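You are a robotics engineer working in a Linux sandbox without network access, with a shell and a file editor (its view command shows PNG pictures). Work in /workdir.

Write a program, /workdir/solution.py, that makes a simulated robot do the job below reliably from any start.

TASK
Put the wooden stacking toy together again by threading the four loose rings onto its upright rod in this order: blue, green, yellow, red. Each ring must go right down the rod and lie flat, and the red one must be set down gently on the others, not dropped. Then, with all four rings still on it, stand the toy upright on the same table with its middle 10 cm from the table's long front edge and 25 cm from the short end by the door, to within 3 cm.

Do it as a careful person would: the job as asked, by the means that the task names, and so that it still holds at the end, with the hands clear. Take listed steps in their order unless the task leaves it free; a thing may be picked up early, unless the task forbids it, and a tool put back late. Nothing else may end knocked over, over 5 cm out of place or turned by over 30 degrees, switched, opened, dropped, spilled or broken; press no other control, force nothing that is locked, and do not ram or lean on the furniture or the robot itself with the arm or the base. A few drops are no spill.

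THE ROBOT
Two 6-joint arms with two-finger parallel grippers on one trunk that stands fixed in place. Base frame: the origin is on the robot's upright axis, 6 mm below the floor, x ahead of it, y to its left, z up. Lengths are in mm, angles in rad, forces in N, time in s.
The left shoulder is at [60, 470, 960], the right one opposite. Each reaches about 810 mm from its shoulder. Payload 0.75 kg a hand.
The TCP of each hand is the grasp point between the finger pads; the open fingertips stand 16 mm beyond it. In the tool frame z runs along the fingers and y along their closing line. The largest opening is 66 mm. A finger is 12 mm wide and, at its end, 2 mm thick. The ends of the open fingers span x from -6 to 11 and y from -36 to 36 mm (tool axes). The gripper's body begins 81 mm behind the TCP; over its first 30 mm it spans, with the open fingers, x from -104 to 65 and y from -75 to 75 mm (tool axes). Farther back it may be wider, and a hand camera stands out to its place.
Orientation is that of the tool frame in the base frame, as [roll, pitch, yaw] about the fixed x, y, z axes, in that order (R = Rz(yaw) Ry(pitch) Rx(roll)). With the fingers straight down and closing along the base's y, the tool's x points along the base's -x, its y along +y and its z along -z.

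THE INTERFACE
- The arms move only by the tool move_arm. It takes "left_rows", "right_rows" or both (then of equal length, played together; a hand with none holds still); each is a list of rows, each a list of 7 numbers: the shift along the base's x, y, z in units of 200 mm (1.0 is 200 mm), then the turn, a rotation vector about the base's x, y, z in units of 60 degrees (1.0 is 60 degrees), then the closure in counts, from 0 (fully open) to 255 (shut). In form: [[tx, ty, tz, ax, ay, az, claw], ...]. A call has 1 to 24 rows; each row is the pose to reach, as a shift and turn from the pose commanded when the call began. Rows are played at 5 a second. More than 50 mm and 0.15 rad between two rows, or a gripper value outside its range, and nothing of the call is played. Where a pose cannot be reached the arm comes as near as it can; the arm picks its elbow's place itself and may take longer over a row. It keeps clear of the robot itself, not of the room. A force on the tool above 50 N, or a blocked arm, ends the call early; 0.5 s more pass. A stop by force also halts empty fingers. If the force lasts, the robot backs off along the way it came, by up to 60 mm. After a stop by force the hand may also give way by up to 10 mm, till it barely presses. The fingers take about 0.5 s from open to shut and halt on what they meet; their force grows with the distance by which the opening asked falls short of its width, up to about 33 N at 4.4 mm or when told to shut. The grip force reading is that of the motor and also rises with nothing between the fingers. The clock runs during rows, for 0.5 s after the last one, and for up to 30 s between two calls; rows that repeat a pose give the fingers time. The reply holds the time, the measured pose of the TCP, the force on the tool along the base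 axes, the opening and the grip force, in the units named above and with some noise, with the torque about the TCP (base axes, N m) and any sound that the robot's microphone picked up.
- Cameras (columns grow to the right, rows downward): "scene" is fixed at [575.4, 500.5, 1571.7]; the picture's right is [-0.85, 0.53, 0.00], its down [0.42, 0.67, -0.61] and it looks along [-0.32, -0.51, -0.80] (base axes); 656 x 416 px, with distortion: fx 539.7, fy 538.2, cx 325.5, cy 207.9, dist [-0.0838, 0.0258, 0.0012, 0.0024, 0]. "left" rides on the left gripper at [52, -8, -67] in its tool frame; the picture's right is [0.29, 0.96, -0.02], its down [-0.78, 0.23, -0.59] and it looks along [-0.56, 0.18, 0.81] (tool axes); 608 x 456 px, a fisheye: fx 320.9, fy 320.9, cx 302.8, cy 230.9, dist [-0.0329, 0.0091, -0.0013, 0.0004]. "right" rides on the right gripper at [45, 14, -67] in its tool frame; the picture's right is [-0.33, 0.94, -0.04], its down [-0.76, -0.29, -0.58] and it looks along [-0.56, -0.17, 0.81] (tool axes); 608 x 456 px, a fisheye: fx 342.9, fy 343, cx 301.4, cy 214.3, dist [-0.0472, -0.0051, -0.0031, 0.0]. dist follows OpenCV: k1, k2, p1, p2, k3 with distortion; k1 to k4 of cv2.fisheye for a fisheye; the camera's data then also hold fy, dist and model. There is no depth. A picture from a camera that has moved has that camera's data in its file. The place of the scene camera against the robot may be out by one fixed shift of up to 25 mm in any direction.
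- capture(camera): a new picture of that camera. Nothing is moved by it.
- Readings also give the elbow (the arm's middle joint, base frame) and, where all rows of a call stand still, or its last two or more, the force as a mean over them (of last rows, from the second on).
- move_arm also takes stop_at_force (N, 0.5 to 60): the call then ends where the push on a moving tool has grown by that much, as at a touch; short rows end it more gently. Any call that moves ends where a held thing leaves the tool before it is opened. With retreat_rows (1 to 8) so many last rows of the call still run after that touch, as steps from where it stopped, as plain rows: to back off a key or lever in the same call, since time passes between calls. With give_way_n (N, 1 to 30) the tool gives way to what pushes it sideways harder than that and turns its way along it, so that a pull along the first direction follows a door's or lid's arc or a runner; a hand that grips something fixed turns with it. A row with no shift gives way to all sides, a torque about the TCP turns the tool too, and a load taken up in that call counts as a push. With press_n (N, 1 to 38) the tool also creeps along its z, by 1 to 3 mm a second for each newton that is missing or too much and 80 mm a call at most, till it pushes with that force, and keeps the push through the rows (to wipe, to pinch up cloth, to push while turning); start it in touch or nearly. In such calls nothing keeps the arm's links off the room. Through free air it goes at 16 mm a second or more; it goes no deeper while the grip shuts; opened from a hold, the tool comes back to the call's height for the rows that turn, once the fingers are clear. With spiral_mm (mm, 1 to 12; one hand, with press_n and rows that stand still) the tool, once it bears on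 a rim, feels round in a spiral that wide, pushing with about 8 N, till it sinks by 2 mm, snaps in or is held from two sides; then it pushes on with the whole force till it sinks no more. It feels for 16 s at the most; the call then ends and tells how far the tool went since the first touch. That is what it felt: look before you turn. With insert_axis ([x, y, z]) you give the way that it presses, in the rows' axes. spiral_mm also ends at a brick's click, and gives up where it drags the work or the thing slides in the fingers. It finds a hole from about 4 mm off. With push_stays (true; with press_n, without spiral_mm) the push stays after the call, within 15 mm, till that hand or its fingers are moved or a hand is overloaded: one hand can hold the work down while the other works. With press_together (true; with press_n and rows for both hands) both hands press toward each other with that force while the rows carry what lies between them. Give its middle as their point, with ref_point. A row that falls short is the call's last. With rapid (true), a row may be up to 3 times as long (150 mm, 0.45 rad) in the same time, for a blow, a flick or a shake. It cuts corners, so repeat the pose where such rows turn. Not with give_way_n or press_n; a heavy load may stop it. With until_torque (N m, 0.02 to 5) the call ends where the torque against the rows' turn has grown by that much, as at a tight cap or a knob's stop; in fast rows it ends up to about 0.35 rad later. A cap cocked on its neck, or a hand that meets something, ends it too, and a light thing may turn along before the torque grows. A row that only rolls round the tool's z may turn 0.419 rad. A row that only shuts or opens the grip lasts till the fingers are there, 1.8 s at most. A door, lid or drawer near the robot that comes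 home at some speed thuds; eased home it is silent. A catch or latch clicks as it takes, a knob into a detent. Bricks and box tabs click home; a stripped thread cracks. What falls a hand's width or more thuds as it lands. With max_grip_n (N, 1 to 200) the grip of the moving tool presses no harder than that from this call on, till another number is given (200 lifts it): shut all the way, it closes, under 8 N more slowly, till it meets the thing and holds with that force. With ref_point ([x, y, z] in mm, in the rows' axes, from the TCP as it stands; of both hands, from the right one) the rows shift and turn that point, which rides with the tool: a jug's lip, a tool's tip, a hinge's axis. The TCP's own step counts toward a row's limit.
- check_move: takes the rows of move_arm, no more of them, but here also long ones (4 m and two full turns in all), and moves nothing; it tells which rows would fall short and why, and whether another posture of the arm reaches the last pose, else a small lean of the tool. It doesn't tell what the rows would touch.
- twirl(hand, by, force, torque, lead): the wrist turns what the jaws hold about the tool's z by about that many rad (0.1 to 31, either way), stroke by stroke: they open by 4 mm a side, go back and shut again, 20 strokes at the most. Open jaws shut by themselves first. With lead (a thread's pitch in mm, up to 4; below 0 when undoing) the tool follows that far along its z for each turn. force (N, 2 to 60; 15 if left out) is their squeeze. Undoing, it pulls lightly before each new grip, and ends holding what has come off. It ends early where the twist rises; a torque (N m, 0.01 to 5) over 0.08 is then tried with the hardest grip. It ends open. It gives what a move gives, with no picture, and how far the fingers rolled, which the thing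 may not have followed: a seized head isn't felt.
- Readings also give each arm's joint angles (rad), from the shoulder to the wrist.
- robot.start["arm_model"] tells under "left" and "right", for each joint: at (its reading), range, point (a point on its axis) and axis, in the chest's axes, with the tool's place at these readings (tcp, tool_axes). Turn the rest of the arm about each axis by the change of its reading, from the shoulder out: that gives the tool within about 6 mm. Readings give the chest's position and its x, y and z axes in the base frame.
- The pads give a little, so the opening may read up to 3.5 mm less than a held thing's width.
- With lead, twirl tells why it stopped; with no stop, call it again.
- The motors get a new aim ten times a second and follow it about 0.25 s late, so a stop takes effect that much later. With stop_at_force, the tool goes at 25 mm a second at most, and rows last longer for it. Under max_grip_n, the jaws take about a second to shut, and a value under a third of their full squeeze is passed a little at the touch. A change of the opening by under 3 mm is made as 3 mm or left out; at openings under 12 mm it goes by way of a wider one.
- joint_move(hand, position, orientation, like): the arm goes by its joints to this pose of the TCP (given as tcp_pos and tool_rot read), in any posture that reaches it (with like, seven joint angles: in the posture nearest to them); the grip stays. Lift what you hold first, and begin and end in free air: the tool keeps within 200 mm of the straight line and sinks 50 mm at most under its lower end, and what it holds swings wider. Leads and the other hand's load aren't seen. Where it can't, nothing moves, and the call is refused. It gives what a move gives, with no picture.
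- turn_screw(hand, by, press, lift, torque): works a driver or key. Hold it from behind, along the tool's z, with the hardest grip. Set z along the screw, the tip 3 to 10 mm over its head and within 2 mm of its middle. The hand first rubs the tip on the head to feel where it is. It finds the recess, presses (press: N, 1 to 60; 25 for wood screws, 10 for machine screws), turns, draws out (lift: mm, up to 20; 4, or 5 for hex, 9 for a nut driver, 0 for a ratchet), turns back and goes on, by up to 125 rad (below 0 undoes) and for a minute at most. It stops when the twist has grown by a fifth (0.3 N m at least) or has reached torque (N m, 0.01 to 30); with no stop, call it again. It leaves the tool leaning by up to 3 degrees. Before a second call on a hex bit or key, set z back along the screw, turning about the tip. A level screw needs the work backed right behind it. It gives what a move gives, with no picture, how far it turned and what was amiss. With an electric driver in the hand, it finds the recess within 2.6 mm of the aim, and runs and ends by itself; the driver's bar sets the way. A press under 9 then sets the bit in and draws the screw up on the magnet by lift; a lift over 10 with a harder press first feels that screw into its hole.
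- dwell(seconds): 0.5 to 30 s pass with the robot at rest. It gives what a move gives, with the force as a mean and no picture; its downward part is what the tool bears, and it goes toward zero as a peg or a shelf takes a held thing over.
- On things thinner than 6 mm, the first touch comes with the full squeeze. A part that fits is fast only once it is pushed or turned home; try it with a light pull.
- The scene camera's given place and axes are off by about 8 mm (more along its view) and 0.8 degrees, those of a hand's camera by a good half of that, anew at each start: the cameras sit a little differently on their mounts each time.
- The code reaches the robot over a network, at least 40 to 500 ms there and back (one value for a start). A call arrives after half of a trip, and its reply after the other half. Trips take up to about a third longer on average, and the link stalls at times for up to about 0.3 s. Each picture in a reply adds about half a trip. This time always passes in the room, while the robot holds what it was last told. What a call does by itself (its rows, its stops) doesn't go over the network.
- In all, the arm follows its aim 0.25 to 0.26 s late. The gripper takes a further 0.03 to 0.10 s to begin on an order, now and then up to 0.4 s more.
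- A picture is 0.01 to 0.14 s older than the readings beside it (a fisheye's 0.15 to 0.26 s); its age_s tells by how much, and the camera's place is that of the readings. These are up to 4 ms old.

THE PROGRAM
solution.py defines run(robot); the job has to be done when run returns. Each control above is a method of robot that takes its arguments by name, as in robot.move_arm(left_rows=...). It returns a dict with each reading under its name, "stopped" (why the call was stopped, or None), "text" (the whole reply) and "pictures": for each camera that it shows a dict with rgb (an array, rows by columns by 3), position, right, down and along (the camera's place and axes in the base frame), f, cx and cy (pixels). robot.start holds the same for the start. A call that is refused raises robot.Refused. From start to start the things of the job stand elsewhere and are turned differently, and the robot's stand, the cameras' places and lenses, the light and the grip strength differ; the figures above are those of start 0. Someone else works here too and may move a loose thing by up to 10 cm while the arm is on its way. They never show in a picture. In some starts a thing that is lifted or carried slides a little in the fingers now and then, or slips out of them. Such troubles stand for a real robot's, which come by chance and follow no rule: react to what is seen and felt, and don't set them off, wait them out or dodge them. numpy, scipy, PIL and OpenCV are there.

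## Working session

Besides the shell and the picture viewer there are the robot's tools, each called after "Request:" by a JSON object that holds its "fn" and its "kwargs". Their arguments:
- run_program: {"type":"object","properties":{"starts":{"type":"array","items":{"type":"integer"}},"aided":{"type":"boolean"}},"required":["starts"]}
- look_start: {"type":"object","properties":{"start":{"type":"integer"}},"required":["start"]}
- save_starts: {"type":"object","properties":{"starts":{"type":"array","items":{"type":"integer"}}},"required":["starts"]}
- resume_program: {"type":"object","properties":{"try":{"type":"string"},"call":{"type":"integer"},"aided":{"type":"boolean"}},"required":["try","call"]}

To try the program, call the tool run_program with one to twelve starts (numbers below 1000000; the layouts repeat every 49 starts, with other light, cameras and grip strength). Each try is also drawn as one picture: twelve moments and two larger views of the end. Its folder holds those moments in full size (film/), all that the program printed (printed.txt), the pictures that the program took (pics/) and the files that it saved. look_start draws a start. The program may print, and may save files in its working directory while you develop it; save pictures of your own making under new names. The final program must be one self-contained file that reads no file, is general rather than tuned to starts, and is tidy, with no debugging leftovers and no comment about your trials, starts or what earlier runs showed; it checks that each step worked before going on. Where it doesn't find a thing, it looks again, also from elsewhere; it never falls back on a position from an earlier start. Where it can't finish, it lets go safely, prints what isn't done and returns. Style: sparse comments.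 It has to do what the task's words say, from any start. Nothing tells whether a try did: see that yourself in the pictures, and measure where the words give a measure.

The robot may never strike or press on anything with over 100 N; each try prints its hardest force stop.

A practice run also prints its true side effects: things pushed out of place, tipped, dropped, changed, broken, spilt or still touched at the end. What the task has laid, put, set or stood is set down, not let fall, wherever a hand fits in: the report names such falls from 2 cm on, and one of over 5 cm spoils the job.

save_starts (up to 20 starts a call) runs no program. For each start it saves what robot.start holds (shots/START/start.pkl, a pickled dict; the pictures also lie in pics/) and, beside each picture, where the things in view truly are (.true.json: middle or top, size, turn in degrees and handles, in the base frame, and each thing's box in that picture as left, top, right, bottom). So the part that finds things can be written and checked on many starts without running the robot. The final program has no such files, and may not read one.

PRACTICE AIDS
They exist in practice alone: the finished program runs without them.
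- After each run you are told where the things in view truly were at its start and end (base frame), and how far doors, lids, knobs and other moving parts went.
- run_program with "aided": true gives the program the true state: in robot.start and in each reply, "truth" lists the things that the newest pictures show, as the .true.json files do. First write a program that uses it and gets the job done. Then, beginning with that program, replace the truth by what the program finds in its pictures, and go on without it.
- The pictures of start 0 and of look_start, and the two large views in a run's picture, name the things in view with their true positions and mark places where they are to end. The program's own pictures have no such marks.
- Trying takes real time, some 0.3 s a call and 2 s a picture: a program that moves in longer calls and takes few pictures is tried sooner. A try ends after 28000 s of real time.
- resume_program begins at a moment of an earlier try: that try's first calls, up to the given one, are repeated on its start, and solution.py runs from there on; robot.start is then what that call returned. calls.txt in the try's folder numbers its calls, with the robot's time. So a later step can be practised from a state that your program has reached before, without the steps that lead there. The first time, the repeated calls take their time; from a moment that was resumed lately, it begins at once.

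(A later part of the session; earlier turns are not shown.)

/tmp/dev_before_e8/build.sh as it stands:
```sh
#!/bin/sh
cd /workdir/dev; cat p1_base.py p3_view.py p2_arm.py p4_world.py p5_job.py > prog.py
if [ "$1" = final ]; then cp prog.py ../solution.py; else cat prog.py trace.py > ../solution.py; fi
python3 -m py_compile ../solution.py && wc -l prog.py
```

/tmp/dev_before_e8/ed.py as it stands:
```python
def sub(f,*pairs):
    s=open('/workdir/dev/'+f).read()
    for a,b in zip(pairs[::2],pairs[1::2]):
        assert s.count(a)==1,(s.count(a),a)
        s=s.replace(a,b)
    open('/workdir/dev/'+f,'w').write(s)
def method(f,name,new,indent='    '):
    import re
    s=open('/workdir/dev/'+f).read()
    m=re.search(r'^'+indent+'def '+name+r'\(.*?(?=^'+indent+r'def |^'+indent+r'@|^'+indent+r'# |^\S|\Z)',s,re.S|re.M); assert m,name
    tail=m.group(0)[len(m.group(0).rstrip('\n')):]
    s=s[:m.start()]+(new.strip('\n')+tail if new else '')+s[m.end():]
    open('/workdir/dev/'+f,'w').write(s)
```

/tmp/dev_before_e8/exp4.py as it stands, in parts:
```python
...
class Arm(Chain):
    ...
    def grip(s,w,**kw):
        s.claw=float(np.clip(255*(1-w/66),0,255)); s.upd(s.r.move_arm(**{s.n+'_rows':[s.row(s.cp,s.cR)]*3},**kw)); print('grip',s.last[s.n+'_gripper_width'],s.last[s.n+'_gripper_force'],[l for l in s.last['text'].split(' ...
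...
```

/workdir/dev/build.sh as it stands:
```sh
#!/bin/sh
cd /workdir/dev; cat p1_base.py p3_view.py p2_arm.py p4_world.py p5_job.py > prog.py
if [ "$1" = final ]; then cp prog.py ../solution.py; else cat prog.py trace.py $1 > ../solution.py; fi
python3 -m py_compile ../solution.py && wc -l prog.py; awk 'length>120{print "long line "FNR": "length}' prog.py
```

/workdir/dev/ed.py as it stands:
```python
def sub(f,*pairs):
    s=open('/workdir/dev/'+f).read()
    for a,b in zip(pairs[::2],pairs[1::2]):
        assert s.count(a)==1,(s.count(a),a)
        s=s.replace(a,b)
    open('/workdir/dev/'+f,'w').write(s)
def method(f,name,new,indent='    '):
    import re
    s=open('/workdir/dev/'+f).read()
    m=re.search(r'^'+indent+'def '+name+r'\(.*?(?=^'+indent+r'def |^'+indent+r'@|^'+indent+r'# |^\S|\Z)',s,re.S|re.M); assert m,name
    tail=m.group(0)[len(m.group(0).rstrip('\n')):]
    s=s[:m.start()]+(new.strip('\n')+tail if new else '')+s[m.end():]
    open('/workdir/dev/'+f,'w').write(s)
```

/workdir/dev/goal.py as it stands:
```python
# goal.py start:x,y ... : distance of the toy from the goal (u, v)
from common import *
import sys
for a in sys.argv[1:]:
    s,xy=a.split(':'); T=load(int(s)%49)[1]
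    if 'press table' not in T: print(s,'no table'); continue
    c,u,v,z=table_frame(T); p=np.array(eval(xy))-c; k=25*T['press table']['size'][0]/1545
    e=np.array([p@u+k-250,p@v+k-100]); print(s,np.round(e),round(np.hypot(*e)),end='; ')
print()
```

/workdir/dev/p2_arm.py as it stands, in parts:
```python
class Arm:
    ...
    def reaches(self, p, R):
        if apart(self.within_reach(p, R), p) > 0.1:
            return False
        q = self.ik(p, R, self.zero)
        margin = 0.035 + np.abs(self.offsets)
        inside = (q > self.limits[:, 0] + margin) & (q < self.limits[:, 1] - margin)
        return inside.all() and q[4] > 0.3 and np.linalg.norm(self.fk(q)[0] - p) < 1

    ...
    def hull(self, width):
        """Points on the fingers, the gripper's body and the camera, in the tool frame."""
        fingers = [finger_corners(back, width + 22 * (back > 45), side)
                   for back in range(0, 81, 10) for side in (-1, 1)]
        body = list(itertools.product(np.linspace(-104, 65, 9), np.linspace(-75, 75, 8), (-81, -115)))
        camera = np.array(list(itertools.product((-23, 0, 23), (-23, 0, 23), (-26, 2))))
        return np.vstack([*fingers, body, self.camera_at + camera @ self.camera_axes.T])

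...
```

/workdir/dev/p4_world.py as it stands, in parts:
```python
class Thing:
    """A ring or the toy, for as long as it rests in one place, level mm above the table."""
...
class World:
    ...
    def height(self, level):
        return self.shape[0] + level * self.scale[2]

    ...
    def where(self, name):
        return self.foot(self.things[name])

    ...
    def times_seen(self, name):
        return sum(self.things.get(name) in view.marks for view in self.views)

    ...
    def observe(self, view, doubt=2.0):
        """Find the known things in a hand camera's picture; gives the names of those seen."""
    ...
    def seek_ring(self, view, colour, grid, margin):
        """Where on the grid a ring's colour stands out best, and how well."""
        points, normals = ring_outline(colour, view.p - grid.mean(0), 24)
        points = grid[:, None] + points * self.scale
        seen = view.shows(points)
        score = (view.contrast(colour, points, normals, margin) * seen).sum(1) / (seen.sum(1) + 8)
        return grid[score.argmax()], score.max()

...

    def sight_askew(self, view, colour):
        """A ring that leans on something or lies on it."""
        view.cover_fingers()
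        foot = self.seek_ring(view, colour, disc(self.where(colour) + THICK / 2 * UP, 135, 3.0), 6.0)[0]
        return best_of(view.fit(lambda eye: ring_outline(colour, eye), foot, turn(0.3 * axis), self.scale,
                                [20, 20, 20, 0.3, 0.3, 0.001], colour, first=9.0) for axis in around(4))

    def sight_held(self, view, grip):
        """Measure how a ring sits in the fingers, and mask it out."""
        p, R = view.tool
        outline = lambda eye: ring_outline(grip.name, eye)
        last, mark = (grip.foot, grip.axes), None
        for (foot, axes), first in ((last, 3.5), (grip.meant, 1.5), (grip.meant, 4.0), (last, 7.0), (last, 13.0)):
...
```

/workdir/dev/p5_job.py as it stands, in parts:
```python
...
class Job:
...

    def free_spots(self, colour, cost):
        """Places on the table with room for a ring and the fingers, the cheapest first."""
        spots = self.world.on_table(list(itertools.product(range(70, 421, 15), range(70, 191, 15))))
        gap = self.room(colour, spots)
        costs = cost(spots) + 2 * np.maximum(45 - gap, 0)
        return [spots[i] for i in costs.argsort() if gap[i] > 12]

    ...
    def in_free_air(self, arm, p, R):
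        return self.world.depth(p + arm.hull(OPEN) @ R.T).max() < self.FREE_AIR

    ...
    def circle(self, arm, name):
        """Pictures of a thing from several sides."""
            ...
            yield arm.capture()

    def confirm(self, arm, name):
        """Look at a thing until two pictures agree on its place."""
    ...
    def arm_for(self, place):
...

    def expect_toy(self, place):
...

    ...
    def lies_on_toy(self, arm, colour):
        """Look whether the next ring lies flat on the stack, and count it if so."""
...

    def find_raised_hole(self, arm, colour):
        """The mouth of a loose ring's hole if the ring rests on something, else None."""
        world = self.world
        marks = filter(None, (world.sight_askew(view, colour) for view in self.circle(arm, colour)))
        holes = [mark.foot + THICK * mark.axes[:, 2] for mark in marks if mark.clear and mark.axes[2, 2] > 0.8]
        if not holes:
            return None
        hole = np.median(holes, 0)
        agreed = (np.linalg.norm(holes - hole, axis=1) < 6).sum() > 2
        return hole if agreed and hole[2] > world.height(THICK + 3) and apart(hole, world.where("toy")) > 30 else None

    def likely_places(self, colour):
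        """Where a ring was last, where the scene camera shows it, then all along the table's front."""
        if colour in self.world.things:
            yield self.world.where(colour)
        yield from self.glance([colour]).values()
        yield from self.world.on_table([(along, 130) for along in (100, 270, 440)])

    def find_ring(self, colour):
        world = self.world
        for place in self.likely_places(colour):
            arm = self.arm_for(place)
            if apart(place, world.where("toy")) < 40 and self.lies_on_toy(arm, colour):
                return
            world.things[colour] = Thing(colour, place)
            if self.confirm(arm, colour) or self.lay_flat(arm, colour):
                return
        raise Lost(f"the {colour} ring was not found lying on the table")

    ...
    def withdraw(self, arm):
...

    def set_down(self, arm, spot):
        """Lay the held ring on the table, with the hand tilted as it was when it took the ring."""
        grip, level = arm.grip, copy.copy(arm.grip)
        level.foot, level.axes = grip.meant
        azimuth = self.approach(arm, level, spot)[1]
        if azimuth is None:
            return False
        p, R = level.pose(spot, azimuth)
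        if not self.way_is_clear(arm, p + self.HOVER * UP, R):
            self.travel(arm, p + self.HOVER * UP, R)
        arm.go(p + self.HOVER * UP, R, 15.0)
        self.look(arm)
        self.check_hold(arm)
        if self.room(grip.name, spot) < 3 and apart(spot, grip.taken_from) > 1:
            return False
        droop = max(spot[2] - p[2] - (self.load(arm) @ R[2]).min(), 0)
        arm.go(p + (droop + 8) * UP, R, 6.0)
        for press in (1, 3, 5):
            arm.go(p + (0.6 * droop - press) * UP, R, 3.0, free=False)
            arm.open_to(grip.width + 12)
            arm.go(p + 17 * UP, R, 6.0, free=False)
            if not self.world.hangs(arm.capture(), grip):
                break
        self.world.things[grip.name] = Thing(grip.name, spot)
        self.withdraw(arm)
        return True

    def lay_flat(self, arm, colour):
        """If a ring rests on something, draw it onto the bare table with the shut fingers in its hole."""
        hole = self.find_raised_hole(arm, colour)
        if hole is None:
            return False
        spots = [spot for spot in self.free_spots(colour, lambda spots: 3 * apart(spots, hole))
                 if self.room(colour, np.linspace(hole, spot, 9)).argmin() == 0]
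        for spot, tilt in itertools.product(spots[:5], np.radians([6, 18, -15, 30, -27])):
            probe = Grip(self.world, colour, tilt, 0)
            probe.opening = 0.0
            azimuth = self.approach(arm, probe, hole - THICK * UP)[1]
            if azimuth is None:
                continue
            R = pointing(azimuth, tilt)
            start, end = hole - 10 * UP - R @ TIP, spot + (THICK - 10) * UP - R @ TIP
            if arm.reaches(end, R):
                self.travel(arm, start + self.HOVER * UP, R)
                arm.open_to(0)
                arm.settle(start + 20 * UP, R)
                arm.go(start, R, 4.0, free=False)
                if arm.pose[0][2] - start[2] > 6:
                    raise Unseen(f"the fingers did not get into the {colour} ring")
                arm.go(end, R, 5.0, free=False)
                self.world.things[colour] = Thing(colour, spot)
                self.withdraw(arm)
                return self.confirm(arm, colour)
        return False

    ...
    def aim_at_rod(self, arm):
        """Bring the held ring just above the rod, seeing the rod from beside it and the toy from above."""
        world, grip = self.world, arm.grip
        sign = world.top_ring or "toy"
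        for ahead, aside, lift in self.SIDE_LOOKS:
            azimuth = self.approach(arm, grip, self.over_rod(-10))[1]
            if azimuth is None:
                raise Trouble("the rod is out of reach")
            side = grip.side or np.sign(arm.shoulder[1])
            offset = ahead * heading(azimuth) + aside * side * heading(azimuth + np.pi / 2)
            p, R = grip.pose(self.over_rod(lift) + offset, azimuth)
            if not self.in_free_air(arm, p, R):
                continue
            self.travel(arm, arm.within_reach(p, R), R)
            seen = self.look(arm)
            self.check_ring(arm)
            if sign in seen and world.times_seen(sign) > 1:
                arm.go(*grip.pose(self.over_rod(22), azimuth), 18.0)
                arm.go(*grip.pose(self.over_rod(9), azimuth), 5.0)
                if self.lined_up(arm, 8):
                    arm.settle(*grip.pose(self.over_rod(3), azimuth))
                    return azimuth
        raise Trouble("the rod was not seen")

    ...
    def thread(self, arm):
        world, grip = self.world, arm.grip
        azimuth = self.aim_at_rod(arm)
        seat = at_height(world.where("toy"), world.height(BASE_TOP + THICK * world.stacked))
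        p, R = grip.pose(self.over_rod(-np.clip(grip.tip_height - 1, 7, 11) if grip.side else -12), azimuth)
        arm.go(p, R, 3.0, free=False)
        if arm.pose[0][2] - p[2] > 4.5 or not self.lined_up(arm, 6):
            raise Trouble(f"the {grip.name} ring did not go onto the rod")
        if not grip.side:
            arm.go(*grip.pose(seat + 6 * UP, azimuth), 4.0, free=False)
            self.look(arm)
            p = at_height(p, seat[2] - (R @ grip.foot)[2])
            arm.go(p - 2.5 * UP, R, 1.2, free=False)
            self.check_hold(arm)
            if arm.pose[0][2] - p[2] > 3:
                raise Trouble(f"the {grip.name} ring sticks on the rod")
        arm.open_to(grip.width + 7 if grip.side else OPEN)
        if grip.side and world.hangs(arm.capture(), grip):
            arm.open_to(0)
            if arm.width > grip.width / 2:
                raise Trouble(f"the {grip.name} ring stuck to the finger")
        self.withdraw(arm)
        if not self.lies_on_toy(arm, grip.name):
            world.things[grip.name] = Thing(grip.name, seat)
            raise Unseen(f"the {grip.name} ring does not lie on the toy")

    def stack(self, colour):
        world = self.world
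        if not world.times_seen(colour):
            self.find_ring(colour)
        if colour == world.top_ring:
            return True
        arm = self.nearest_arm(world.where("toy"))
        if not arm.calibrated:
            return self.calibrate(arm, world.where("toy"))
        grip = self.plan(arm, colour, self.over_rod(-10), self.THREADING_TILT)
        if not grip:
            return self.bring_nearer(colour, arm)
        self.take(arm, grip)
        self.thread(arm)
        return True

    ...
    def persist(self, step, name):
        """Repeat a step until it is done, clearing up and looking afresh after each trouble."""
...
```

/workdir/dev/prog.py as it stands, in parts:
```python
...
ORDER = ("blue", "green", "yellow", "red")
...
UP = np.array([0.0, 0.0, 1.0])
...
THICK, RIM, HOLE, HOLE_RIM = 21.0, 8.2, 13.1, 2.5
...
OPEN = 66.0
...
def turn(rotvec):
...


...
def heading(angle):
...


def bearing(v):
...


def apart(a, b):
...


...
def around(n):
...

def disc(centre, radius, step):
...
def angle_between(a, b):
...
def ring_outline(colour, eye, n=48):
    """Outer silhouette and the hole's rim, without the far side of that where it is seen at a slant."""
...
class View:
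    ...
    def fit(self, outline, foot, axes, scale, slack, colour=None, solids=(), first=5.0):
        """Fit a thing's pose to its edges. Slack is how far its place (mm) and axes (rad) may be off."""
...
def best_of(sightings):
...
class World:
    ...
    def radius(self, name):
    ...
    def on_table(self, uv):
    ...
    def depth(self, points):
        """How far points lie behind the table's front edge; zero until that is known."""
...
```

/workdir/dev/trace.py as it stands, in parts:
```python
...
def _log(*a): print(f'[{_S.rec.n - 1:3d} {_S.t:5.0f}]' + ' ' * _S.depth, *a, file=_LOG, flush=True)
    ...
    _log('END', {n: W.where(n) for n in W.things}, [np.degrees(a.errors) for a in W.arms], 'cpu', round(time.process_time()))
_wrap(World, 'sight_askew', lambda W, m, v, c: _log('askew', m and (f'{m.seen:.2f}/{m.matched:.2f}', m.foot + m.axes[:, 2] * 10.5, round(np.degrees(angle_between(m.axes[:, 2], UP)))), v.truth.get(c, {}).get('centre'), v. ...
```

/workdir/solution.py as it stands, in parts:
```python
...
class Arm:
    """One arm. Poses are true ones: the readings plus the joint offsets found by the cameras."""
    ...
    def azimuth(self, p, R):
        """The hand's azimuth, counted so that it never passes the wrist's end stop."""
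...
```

```bash
cd /workdir/dev; cat > e13.py <<'EOF'
from ed import *
method('p4_world.py','sight_askew','''
    def sight_askew(self, view, colour):
        """The mouth of a ring's hole if it is seen to lean on something or lie on it."""
        foot = self.seek_ring(view, colour, disc(self.where(colour) + THICK / 2 * UP, 135, 3.0), 6.0)[0]
        mark = best_of(view.fit(lambda eye: ring_outline(colour, eye), foot, turn(0.3 * axis), self.scale,
                                [20, 20, 20, 0.3, 0.3, 0.001], colour, first=9.0) for axis in around(4))
        if mark and mark.clear:
            lean, rise = angle_between(mark.axes[:, 2], UP), mark.foot[2] - self.height(0)
            if lean < 0.65 and rise > (3 if lean > 0.1 else 9):
                return mark.foot + THICK * mark.axes[:, 2]
        return None
''')
method('p5_job.py','find_raised_hole','''
    def find_raised_hole(self, arm, colour):
        """The hole of a loose ring that several pictures show resting on something, else None."""
        world, holes = self.world, []
        for view in self.circle(arm, colour):
            world.observe(view)
            hole = world.sight_askew(view, colour)
            if hole is not None and apart(hole, world.where("toy")) > 30:
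                holes.append(hole)
                agreeing = [other for other in holes if np.linalg.norm(other - hole) < 8]
                if len(agreeing) > 2:
                    return np.mean(agreeing, 0)
        return None
''')
sub('p5_job.py',
"""        if colour in self.world.things:
            yield self.world.where(colour)
""","""        yield self.world.where(colour)
""",
"""            if self.confirm(arm, colour) or self.lay_flat(arm, colour):
""","""            hole = self.find_raised_hole(arm, colour)
            if (hole is None or self.lay_flat(arm, colour, hole)) and self.confirm(arm, colour):
""",
'''    def lay_flat(self, arm, colour):
        """If a ring rests on something, draw it onto the bare table with the shut fingers in its hole."""
        hole = self.find_raised_hole(arm, colour)
        if hole is None:
            return False
        spots = [spot for spot in self.free_spots(colour, lambda spots: 3 * apart(spots, hole))
''','''    def lay_flat(self, arm, colour, hole):
        """Draw a ring that rests on something onto the bare table, with the shut fingers in its hole."""
        spots = [spot for spot in self.free_spots(colour, lambda spots: apart(spots, hole), 1)
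''',
"""                self.withdraw(arm)
                return self.confirm(arm, colour)
""","""                self.withdraw(arm)
                return True
""",
"def free_spots(self, colour, cost):","def free_spots(self, colour, cost, least_gap=12):",
"if gap[i] > 12]","if gap[i] > least_gap]",
"""        self.withdraw(arm)
        if not self.lies_on_toy(arm, grip.name):
            world.things[grip.name] = Thing(grip.name, seat)
""","""        world.things[grip.name] = Thing(grip.name, seat)
        self.withdraw(arm)
        if not self.lies_on_toy(arm, grip.name):
""",
"""        if not world.times_seen(colour):
            self.find_ring(colour)
""","""        if not (world.times_seen(colour) or self.confirm(self.arm_for(world.where(colour)), colour)):
            self.find_ring(colour)
""")
sub('trace.py',"""_log('askew', m and (f'{m.seen:.2f}/{m.matched:.2f}', m.foot + m.axes[:, 2] * 10.5, round(np.degrees(angle_between(m.axes[:, 2], UP)))),""","_log('askew', m,")
EOF
python3 e13.py; ./build.sh slip2.py
```

```text
1421 prog.py
```

Request:
{"fn": "run_program", "kwargs": {"starts": [16,27,33,40,41,42], "aided": true}}

```text
start 16: the program ran to its end; ended at 446 s after 257 calls; force stops 0; side effects: stacking rings blue tipped; stacking rings red tipped; picture: runs/031_start16/film.png
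truly, at the start (base frame, mm): blue ring middle [361.0, 98.0, 752.0], turned 129.0 degrees; stacking rings middle [301.0, 204.0, 807.0], turned 143.0 degrees; green ring middle [424.0, 14.0, 752.0], turned 129.0 degrees; yellow ring middle [524.0, -73.0, 752.0], turned -31.0 degrees; red ring middle [460.0, 128.0, 752.0], turned 121.0 degrees; press table top [982.0, -185.0, 741.0], turned -51.0 degrees; heat press platen middle [704.0, 292.0, 1009.0], turned to 49.9 degrees (shut 0.0, open 50.0); heat press power switch middle [658.0, 47.0, 820.0], turned to -0.0 degrees (shut 0.0, open 48.0)
truly, at the end (base frame, mm): blue ring middle [437.0, 70.0, 765.0], turned -83.0 degrees; stacking rings middle [436.0, 69.0, 807.0], turned 133.0 degrees; green ring middle [435.0, 68.0, 786.0], turned 132.0 degrees; yellow ring middle [436.0, 69.0, 807.0], turned -13.0 degrees; red ring middle [435.0, 69.0, 828.0], turned -32.0 degrees; press table top [982.0, -185.0, 741.0], turned -51.0 degrees
truly, parts that move: heat press platen turns from 0 (shut) to 50 (open) degrees: 49.9 at the start, 49.9 to 49.9 on the way, 49.9 at the end; heat press power switch turns from 0 (shut) to 48 (open) degrees: -0 at the start, -0 to -0 on the way, -0 at the end; dial turns from 0 (shut) to 355 (open) degrees: 0 at the start, 0 to 0 on the way, 0 at the end; mug press left jaw slides from 0 (shut) to 8 (open) mm: 0 at the start, 0 to 0 on the way, 0 at the end
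SLIP blue
Trying again: simulated slip.
SLIP red
Trying again: simulated slip.
Trying again: the fingers did not get down around the red ring.
Done: all four rings are on the toy, and it stands at its place.

start 27: the program ran to its end; ended at 486 s after 269 calls; force stops 0; side effects: stacking rings green tipped; stacking rings red tipped; picture: runs/031_start27/film.png
truly, at the start (base frame, mm): blue ring middle [426.0, 52.0, 741.0], turned 132.0 degrees; stacking rings middle [356.0, 157.0, 797.0], turned 137.0 degrees; green ring middle [491.0, -27.0, 741.0], turned 132.0 degrees; yellow ring middle [588.0, -110.0, 741.0], turned 63.0 degrees; red ring middle [547.0, 72.0, 741.0], turned 144.0 degrees; press table top [1045.0, -197.0, 731.0], turned -48.0 degrees
truly, at the end (base frame, mm): blue ring middle [504.0, 29.0, 754.0], turned 136.0 degrees; stacking rings middle [505.0, 27.0, 797.0], turned 138.0 degrees; green ring middle [504.0, 27.0, 775.0], turned -62.0 degrees; yellow ring middle [507.0, 27.0, 796.0], turned 88.0 degrees; red ring middle [506.0, 28.0, 817.0], turned -16.0 degrees; press table top [1045.0, -197.0, 731.0], turned -48.0 degrees
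truly, parts that move: heat press platen turns from 0 (shut) to 50 (open) degrees: 49.9 at the start, 49.9 to 49.9 on the way, 49.9 at the end; heat press power switch turns from 0 (shut) to 48 (open) degrees: -0 at the start, -0 to -0 on the way, -0 at the end; mug press left jaw slides from 0 (shut) to 8 (open) mm: 0 at the start, 0 to 0 on the way, 0 at the end
Trying again: the green ring is not under the hand.
SLIP green
Trying again: simulated slip.
SLIP red
Trying again: simulated slip.
Done: all four rings are on the toy, and it stands at its place.

start 33: the program ran to its end; ended at 571 s after 275 calls; force stops 0; side effects: stacking rings red on the floor; stacking rings red was dropped, not set down; picture: runs/031_start33/film.png
truly, at the start (base frame, mm): blue ring middle [371.0, 137.0, 770.0], turned 140.0 degrees; stacking rings middle [286.0, 236.0, 826.0], turned 141.0 degrees; green ring middle [450.0, 65.0, 770.0], turned 140.0 degrees; yellow ring middle [543.0, -28.0, 770.0], turned 179.0 degrees; red ring middle [479.0, 193.0, 770.0], turned -163.0 degrees; press table top [1048.0, -26.0, 759.0], turned -40.0 degrees; heat press platen middle [675.0, 398.0, 1032.0], turned to 49.9 degrees (shut 0.0, open 50.0)
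truly, at the end (base frame, mm): blue ring middle [290.0, 240.0, 783.0], turned 90.0 degrees; stacking rings middle [291.0, 239.0, 826.0], turned 141.0 degrees; green ring middle [292.0, 240.0, 804.0], turned 141.0 degrees; yellow ring middle [291.0, 237.0, 826.0], turned -168.0 degrees; red ring middle [137.0, -272.0, 11.0], turned 145.0 degrees; press table top [1048.0, -26.0, 759.0], turned -40.0 degrees; heat press platen middle [675.0, 398.0, 1032.0], turned to 49.9 degrees (shut 0.0, open 50.0)
truly, parts that move: heat press platen turns from 0 (shut) to 50 (open) degrees: 49.9 at the start, 49.9 to 49.9 on the way, 49.9 at the end; heat press power switch turns from 0 (shut) to 48 (open) degrees: -0 at the start, -0 to -0 on the way, -0 at the end; dial turns from 0 (shut) to 355 (open) degrees: 0 at the start, 0 to 0 on the way, 0 at the end
SLIP blue
Trying again: simulated slip.
SLIP red
Trying again: simulated slip.
Stopped: the red ring was not found lying on the table. Not done: thread the red ring, stand the toy at its place.

start 40: the program ran to its end; ended at 493 s after 260 calls; force stops 0; side effects: none; picture: runs/031_start40/film.png
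truly, at the start (base frame, mm): blue ring middle [378.0, 140.0, 761.0], turned 140.0 degrees; stacking rings middle [293.0, 237.0, 817.0], turned 146.0 degrees; green ring middle [456.0, 68.0, 761.0], turned 140.0 degrees; yellow ring middle [535.0, -28.0, 761.0], turned 159.0 degrees; red ring middle [495.0, 175.0, 761.0], turned 20.0 degrees; press table top [1047.0, -33.0, 751.0], turned -40.0 degrees; heat press platen middle [678.0, 390.0, 1019.0], turned to 49.9 degrees (shut 0.0, open 50.0)
truly, at the end (base frame, mm): blue ring middle [454.0, 132.0, 774.0], turned 143.0 degrees; stacking rings middle [455.0, 130.0, 817.0], turned 150.0 degrees; green ring middle [454.0, 129.0, 795.0], turned 133.0 degrees; yellow ring middle [453.0, 130.0, 816.0], turned 171.0 degrees; red ring middle [454.0, 130.0, 837.0], turned 14.0 degrees; press table top [1047.0, -33.0, 751.0], turned -40.0 degrees; heat press platen middle [678.0, 390.0, 1019.0], turned to 49.9 degrees (shut 0.0, open 50.0)
truly, parts that move: heat press platen turns from 0 (shut) to 50 (open) degrees: 49.9 at the start, 49.9 to 49.9 on the way, 49.9 at the end; heat press power switch turns from 0 (shut) to 48 (open) degrees: -0 at the start, -0 to -0 on the way, -0 at the end; mug press left jaw slides from 0 (shut) to 8 (open) mm: 0 at the start, 0 to 0 on the way, 0 at the end; dial turns from 0 (shut) to 355 (open) degrees: 0 at the start, 0 to 0 on the way, 0 at the end
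SLIP green
Trying again: simulated slip.
Trying again: the yellow ring has moved.
SLIP yellow
Trying again: simulated slip.
Done: all four rings are on the toy, and it stands at its place.

start 41: the program ran to its end; ended at 394 s after 218 calls; force stops 0; side effects: stacking rings yellow tipped; stacking rings red tipped; picture: runs/031_start41/film.png
truly, at the start (base frame, mm): blue ring middle [392.0, -212.0, 749.0], turned 90.0 degrees; stacking rings middle [409.0, -82.0, 806.0], turned 102.0 degrees; green ring middle [388.0, -320.0, 749.0], turned 90.0 degrees; yellow ring middle [423.0, -429.0, 749.0], turned -101.0 degrees; red ring middle [505.0, -265.0, 749.0], turned -113.0 degrees; heat press power switch middle [595.0, -445.0, 818.0], turned to -0.0 degrees (shut 0.0, open 48.0); taped coaster middle [441.0, -548.0, 740.0], turned 109.0 degrees; wrapped mug middle [441.0, -688.0, 786.0], turned -134.0 degrees
truly, at the end (base frame, mm): blue ring middle [432.0, -272.0, 762.0], turned 84.0 degrees; stacking rings middle [431.0, -272.0, 806.0], turned 78.0 degrees; green ring middle [432.0, -271.0, 784.0], turned 99.0 degrees; yellow ring middle [432.0, -275.0, 805.0], turned 138.0 degrees; red ring middle [431.0, -271.0, 827.0], turned -80.0 degrees; taped coaster middle [441.0, -548.0, 740.0], turned 109.0 degrees; heat press power switch middle [595.0, -445.0, 818.0], turned to -0.0 degrees (shut 0.0, open 48.0); wrapped mug middle [441.0, -688.0, 786.0], turned -134.0 degrees
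truly, parts that move: heat press power switch turns from 0 (shut) to 48 (open) degrees: -0 at the start, -0 to -0 on the way, -0 at the end; heat press platen turns from 0 (shut) to 50 (open) degrees: 49.9 at the start, 49.9 to 49.9 on the way, 49.9 at the end
SLIP yellow
Trying again: simulated slip.
SLIP red
Trying again: simulated slip.
Done: all four rings are on the toy, and it stands at its place.

start 42: the program ran to its end; ended at 509 s after 283 calls; force stops 0; side effects: stacking rings yellow tipped; stacking rings red tipped; stacking rings red was dropped, not set down; picture: runs/031_start42/film.png
truly, at the start (base frame, mm): blue ring middle [385.0, 180.0, 790.0], turned 139.0 degrees; stacking rings middle [298.0, 277.0, 848.0], turned 131.0 degrees; green ring middle [464.0, 105.0, 790.0], turned 139.0 degrees; yellow ring middle [587.0, 27.0, 790.0], turned 144.0 degrees; red ring middle [504.0, 220.0, 790.0], turned -169.0 degrees; heat press platen middle [697.0, 437.0, 1059.0], turned to 49.9 degrees (shut 0.0, open 50.0)
truly, at the end (base frame, mm): blue ring middle [297.0, 279.0, 804.0], turned 141.0 degrees; stacking rings middle [298.0, 279.0, 848.0], turned 131.0 degrees; green ring middle [299.0, 279.0, 826.0], turned 144.0 degrees; yellow ring middle [298.0, 279.0, 848.0], turned -42.0 degrees; red ring middle [365.0, 338.0, 807.0], turned 98.0 degrees; press table top [1071.0, -3.0, 779.0], turned -41.0 degrees
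truly, parts that move: heat press platen turns from 0 (shut) to 50 (open) degrees: 49.9 at the start, 49.9 to 49.9 on the way, 49.9 at the end; heat press power switch turns from 0 (shut) to 48 (open) degrees: -0 at the start, -0 to -0 on the way, -0 at the end
SLIP yellow
Trying again: simulated slip.
Trying again: the yellow ring is not under the hand.
SLIP red
Trying again: simulated slip.
Stopped: the red ring was not found lying on the table. Not done: thread the red ring, stand the toy at its place.
```

```bash
cd /workdir/dev; ./build.sh final; sed -n 36,330p p5_job.py
```

```text
1421 prog.py
        return (TIP - self.foot) @ self.axes[:, 2] - 5 * abs(self.axes[0, 2])


class Job:
    EASY_TILT, THREADING_TILT, UTMOST_TILT = np.radians([12, 27, 45])
    HOVER = 38.0
    SURVEY = ((0.0, 400, 0.0), (1.2, 380, 0.0), (0.6, 330, 0.3), (-0.3, 330, 0.25), (-1.0, 350, 0.0))
    SIDE_LOOKS = ((0, 80, 25), (-25, 95, 35), (0, 170, 50), (-60, 110, 70), (0, 120, 60), (-70, 50, 90),
                  (20, 80, 100), (0, 90, 25))  # of a held ring from the rod's top: ahead, aside, above
    FREE_STRIP, CLUTTER = 228.0, 95.0  # depth of the table's clear front part; height of what stands behind it
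    FREE_AIR = 300.0  # depth of the clear space above that

    def __init__(self, robot):
        self.robot = robot
        self.arms = [Arm(robot, side) for side in ("left", "right")]
        self.world = World(self.arms)
        self.parked = set()
        self.blocked = []  # places and azimuths at which the fingers did not get down

    # Planning

    def nearest_arm(self, place):
        return min(self.arms, key=lambda arm: apart(arm.shoulder, place))

    def clearance(self, points, but):
        x, z = points[..., 0], points[..., 2]
        gaps = [np.maximum(x - DECK_FRONT, z - DECK_TOP), z - self.world.height(0) + 8]
        for foot, radius, height in self.world.solids(but):
            gaps.append(np.maximum(apart(points, foot) - radius, z - foot[2] - height) - 8 * (height > 110))
        return np.min(gaps)

    def approach(self, arm, grip, foot):
        """The best azimuth for holding a thing at this place, as (cost, azimuth)."""
        hull, options = arm.hull(grip.opening), []
        on_rod = apart(foot, self.world.where("toy")) < ROD
        for swing in np.radians(np.arange(-100, 101, 20)):
            azimuth = bearing(foot - arm.shoulder) + swing
            p, R = grip.pose(foot, azimuth)
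            points = np.vstack([arm.within_reach(p + lift * UP, R) + hull @ R.T for lift in (0, 100)])
            gap = self.clearance(points, "toy" if on_rod else grip.name)
            low = points[points[:, 2] < self.world.height(self.CLUTTER)]
            beyond = np.max(self.world.depth(low) - self.FREE_STRIP, initial=0)
            failures = sum(apart(at, foot) < 30 and abs(tried - azimuth) < 0.2 for at, tried in self.blocked)
            if gap > 0:
                options.append((10 * abs(swing) + 2 * max(11 - gap, 0) + 0.3 * beyond + 3 * failures ** 2, azimuth))
        for cost, azimuth in sorted(options):
            p, R = grip.pose(foot, azimuth)
            if arm.reaches(p, R) and arm.reaches(p + self.HOVER * UP, R):
                return cost, azimuth
        return np.inf, None

    def plan(self, arm, name, target, most_tilt):
        """The best grip for taking a thing from where it is to the target, or None."""
        best, least = None, np.inf
        for tilt in np.arange(0, most_tilt + 0.01, np.radians(3)):
            for side in (0,) if name in ("red", "toy") else (1, -1):
                grip = Grip(self.world, name, tilt, side)
                cost = 60 * abs(tilt - self.EASY_TILT)
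                if cost < least:
                    cost += sum(self.approach(arm, grip, place)[0] for place in (self.world.where(name), target))
                    outward = -heading(bearing(target - arm.shoulder) + side * np.pi / 2) @ self.world.sides[1]
                    cost += 2 + 2 * outward
                if cost < least:
                    best, least = grip, cost
        return best

    def room(self, colour, spots):
        """The gap that would be left around a ring at these places."""
        world = self.world
        gaps = [apart(spots, foot) - radius for foot, radius, _ in world.solids(but=colour)]
        return np.min(gaps + [self.FREE_STRIP + 10 - world.depth(spots)], 0) - world.radius(colour)

    def free_spots(self, colour, cost, least_gap=12):
        """Places on the table with room for a ring and the fingers, the cheapest first."""
        spots = self.world.on_table(list(itertools.product(range(70, 421, 15), range(70, 191, 15))))
        gap = self.room(colour, spots)
        costs = cost(spots) + 2 * np.maximum(45 - gap, 0)
        return [spots[i] for i in costs.argsort() if gap[i] > least_gap]

    # Moving

    def load(self, arm):
        """Points on the underside of what the hand holds, in the tool frame."""
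        if not arm.grip:
            return np.empty((0, 3))
        return arm.grip.foot + (self.world.radius(arm.grip.name) - RIM / 2) * around(12) @ arm.grip.axes.T

    def in_free_air(self, arm, p, R):
        return self.world.depth(p + arm.hull(OPEN) @ R.T).max() < self.FREE_AIR

    def way_is_clear(self, arm, p, R):
        """Whether the straight way to a pose passes everything, over the table's front part."""
        start, axes = arm.pose
        points = np.vstack([arm.hull(arm.width), self.load(arm)])
        swept = np.linspace(start + points @ axes.T, p + points @ R.T, 12)
        low = swept[swept[..., 2] < self.world.height(self.CLUTTER)]
        return self.clearance(swept, None) > 6 and (self.world.depth(low) < self.FREE_STRIP).all()

    def cruise(self, arm, p, R):
        """The pose above p in which the hand and its load pass over the rod."""
        lowest = (np.vstack([arm.hull(OPEN), self.load(arm)]) @ R[2]).min()
        return arm.within_reach(at_height(p, max(p[2], self.world.height(ROD_TOP) + 22 - lowest)), R), R

    def travel(self, arm, p, R):
        """Go to a pose by way of a safe height, with the other arm out of the way."""
        for other in self.arms:
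            if other is not arm:
                self.park(other)
        self.parked.discard(arm)
        self.fly(arm, p, R)

    def fly(self, arm, p, R):
        for at, axes in (self.cruise(arm, *arm.pose), self.cruise(arm, p, R), (p, R)):
            if np.linalg.norm(at - arm.pose[0]) > 6 or np.linalg.norm(rotvec_of(axes @ arm.pose[1].T)) > 0.05:
                arm.go(at, axes, 22.0 if arm.grip else 36.0)

    def park(self, arm):
        if arm not in self.parked:
            place = arm.shoulder * [1, 0.9, 1] + [190, 0, 130]
            self.fly(arm, place, pointing(bearing(place - arm.shoulder), 0.0))
            self.parked.add(arm)

    # Looking

    def viewpoint(self, arm, target, swing, height, least_tilt=0.0):
        """A pose that shows the target clear of the fingers, with the camera that high above the table."""
        for tilt, share in itertools.product(np.arange(least_tilt, 0.9, 0.1), (1.0, 0.6, 0.3)):
            R = pointing(bearing(target - arm.shoulder) + swing * share, tilt)
            ray = R @ arm.camera_axes @ [0, -0.3, 1]
            p = target + ray * (self.world.height(0) + height - target[2]) / ray[2] - R @ arm.camera_at
            if self.in_free_air(arm, p, R) and arm.reaches(p, R):
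                return p, R
        raise Trouble("no place to look from is in reach")

    def look(self, arm):
        return self.world.observe(arm.capture())

    def glance(self, colours):
        """Rough places of rings from the scene camera."""
        world = self.world
        for arm in self.arms:
            self.park(arm)
        view = View(self.robot.capture(camera="scene")["pictures"]["scene"])
        grid = disc(np.array([430.0, 0.0, world.height(0)]), 620, 4.0)
        grid = grid[(grid[:, 0] > 170) & (grid[:, 0] < 750) & (world.depth(grid) < self.FREE_STRIP + 20)]
        found = {colour: world.seek_ring(view, colour, grid + world.level(colour) * UP, 5.0) for colour in colours}
        return {colour: place for colour, (place, score) in found.items() if score > 0.25}

    def survey(self, arm, target):
        """Look at a place from several sides, which also tells the arm's errors."""
        views = []
        for swing, height, tilt in self.SURVEY:
            self.travel(arm, *self.viewpoint(arm, target, swing * np.sign(arm.shoulder[1]), height, tilt))
            views.append(arm.capture())
        arm.find_fingers(views)
        for view, doubt in zip(views + views[:2], (30, 12, 8, 5, 4, 2, 2)):
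            self.world.observe(view, doubt)
        if self.world.corner is not None:
            self.world.find_corner()

    def calibrate(self, arm, target):
        for shift in (0, 1, -1):
            self.survey(arm, target + [-20 * abs(shift), 60 * shift, 0])
            if arm.calibrated:
                return
        raise Trouble(f"the {arm.side} camera does not show the fingers")

    def circle(self, arm, name):
        """Pictures of a thing from several sides."""
        for swing, height in ((0.0, 290), (0.8, 300), (-0.7, 300), (1.4, 350)):
            target = self.world.where(name) + 50 * UP * (name == "toy")
            self.travel(arm, *self.viewpoint(arm, target, swing * np.sign(arm.shoulder[1]), height, 0.1))
            yield arm.capture()

    def confirm(self, arm, name):
        """Look at a thing until two pictures agree on its place."""
        for view in self.circle(arm, name):
            seen = self.world.observe(view)
            on_rod = name != self.world.top_ring or self.world.times_seen("toy")
            if name in seen and self.world.times_seen(name) > 1 and on_rod:
                return True
        return False

    def arm_for(self, place):
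        arm = self.nearest_arm(place)
        if not arm.calibrated:
            self.calibrate(arm, place)
        return arm

    def expect_toy(self, place):
        for name in {"toy", self.world.top_ring} - {None}:
            self.world.things[name] = Thing(name, place, self.world.level(name))

    def find_toy(self, arm, near):
        """Search widely for the toy: by its top ring, or by its outline while it is bare."""
        world = self.world
        for shift in (120, -120, 220, 0):
            if world.stacked:
                self.expect_toy(self.glance([world.top_ring]).get(world.top_ring, near))
            else:
                self.expect_toy(world.seek_toy(world.views[-5:], near, 320)[0])
            if self.confirm(arm, world.top_ring or "toy"):
                return
            self.survey(arm, near + [-0.5 * shift, shift, 0])
        raise Lost("the toy was not found")

    def lies_on_toy(self, arm, colour):
        """Look whether the next ring lies flat on the stack, and count it if so."""
        world = self.world
        views, things = list(world.views), dict(world.things)
        world.stacked += 1
        self.expect_toy(world.where("toy"))
        try:
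            if self.confirm(arm, colour):
                return True
        except Trouble as trouble:
            print(f"Could not look at the toy: {trouble}.")
        world.stacked -= 1
        world.views, world.things = views, things
        world.adjust(2)
        return False

    def find_raised_hole(self, arm, colour):
        """The hole of a loose ring that several pictures show resting on something, else None."""
        world, holes = self.world, []
        for view in self.circle(arm, colour):
            world.observe(view)
            hole = world.sight_askew(view, colour)
            if hole is not None and apart(hole, world.where("toy")) > 30:
                holes.append(hole)
                agreeing = [other for other in holes if np.linalg.norm(other - hole) < 8]
                if len(agreeing) > 2:
                    return np.mean(agreeing, 0)
        return None

    def likely_places(self, colour):
        """Where a ring was last, where the scene camera shows it, then all along the table's front."""
        yield self.world.where(colour)
        yield from self.glance([colour]).values()
        yield from self.world.on_table([(along, 130) for along in (100, 270, 440)])

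    def find_ring(self, colour):
        world = self.world
        for place in self.likely_places(colour):
            arm = self.arm_for(place)
            if apart(place, world.where("toy")) < 40 and self.lies_on_toy(arm, colour):
                return
            world.things[colour] = Thing(colour, place)
            hole = self.find_raised_hole(arm, colour)
            if (hole is None or self.lay_flat(arm, colour, hole)) and self.confirm(arm, colour):
                return
        raise Lost(f"the {colour} ring was not found lying on the table")

    def find_again(self, name):
        world = self.world
        if name not in ("toy", world.top_ring):
            self.find_ring(name)
        place = world.where("toy")
        arm = self.arm_for(place)
        if not self.confirm(arm, world.top_ring or "toy"):
            self.find_toy(arm, place)

    def explore(self):
        world, places = self.world, {}
        for _ in range(3):
            if len(places) < len(ORDER):
                places.update(self.glance(ORDER))
        near = next(iter(places.values()), np.array([400.0, 0.0, world.height(0)]))
        world.things.update({colour: Thing(colour, places.get(colour, near)) for colour in ORDER})
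        arm = self.nearest_arm(near + [0, 80, 0])
        self.calibrate(arm, near)
        self.find_toy(arm, near)
        for shift in (0, 100, -60):
            if world.find_corner():
                return True
            self.survey(arm, world.where("toy") - [0, shift, 0])
        raise Lost("the table's edges were not seen")

    # Handling

    def take(self, arm, grip):
        """Grip a thing, after a last look from just above it, and lift it if it is a ring."""
        world, name = self.world, grip.name
        sign = world.top_ring if name == "toy" else name
        planned = world.where(name)
        azimuth = self.approach(arm, grip, planned)[1]
        p, R = grip.pose(planned, azimuth)
        entry = R @ grip.entry
        self.travel(arm, arm.within_reach(p + entry + 24 * UP, R), R)
        arm.open_to(grip.opening)
        for shift in (0, 10, -10):
            arm.go(p + entry + 14 * UP + shift * R[:, 1], R, 5.0)
            if sign in self.look(arm):
                break
        else:
```

```bash
cd /workdir/dev
python3 -m pyflakes ../solution.py 2>&1 | head
```

```text
python3.13: No module named pyflakes
```

```bash
cd /workdir/dev; cat > e14.py <<'EOF'
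from ed import *
method('p5_job.py','in_free_air','''
    def overreach(self, arm, p, R):
        """How far the hand would stick out of the clear space above the table's front part."""
        return max(self.world.depth(p + arm.hull(OPEN) @ R.T).max() - self.FREE_AIR, 0)
''')
sub('p5_job.py',
"if self.in_free_air(arm, p, R) and arm.reaches(p, R):","if not self.overreach(arm, p, R) and arm.reaches(p, R):",
"""            if not self.in_free_air(arm, p, R):
                continue
""","""            p -= self.overreach(arm, p, R) * world.sides[1]
""",
"""        best, least = None, np.inf
""","""        best, least = None, np.inf
        roomy = self.world.sides[1] * np.sign(self.FREE_AIR / 2 - self.world.depth(target))
""",
"""                    outward = -heading(bearing(target - arm.shoulder) + side * np.pi / 2) @ self.world.sides[1]
                    cost += 2 + 2 * outward
""","""                    cost += 2 - 2 * heading(bearing(target - arm.shoulder) + side * np.pi / 2) @ roomy
""")
EOF
python3 e14.py
cat > shove.py <<'EOF'


class _K: done = False
_stack = Job.stack
def _shove_stack(job, colour):
    global GOAL
    W = job.world
    if colour == 'green' and not _K.done:
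        _K.done = True
        r = np.random.default_rng(int(abs(np.sum(job.robot.start['left_tcp_pos'])) * 10)); old = W.where('toy'); uv = (old - W.corner) @ W.sides.T
        for _ in range(99):
            a = r.choice([r.uniform(1.2, 1.9), r.uniform(1.2, 1.9), r.uniform(-0.4, 1.2)]); to = uv + 100 * np.array([np.cos(a), np.sin(a)])
            if to.min() > 40 and all(apart(W.on_table(to), W.where(c)) > 62 + W.radius(c) for c in ORDER[1:]): break
        keep, GOAL = GOAL, to; print('SHOVE', uv.round(), to.round()); _log('SHOVE', uv, to)
        job.persist(job.move_toy, 'toy'); GOAL = keep; W.expect_toy(old)
    return _stack(job, colour)
Job.stack = _shove_stack
EOF
./build.sh shove.py
```

```text
1421 prog.py
```

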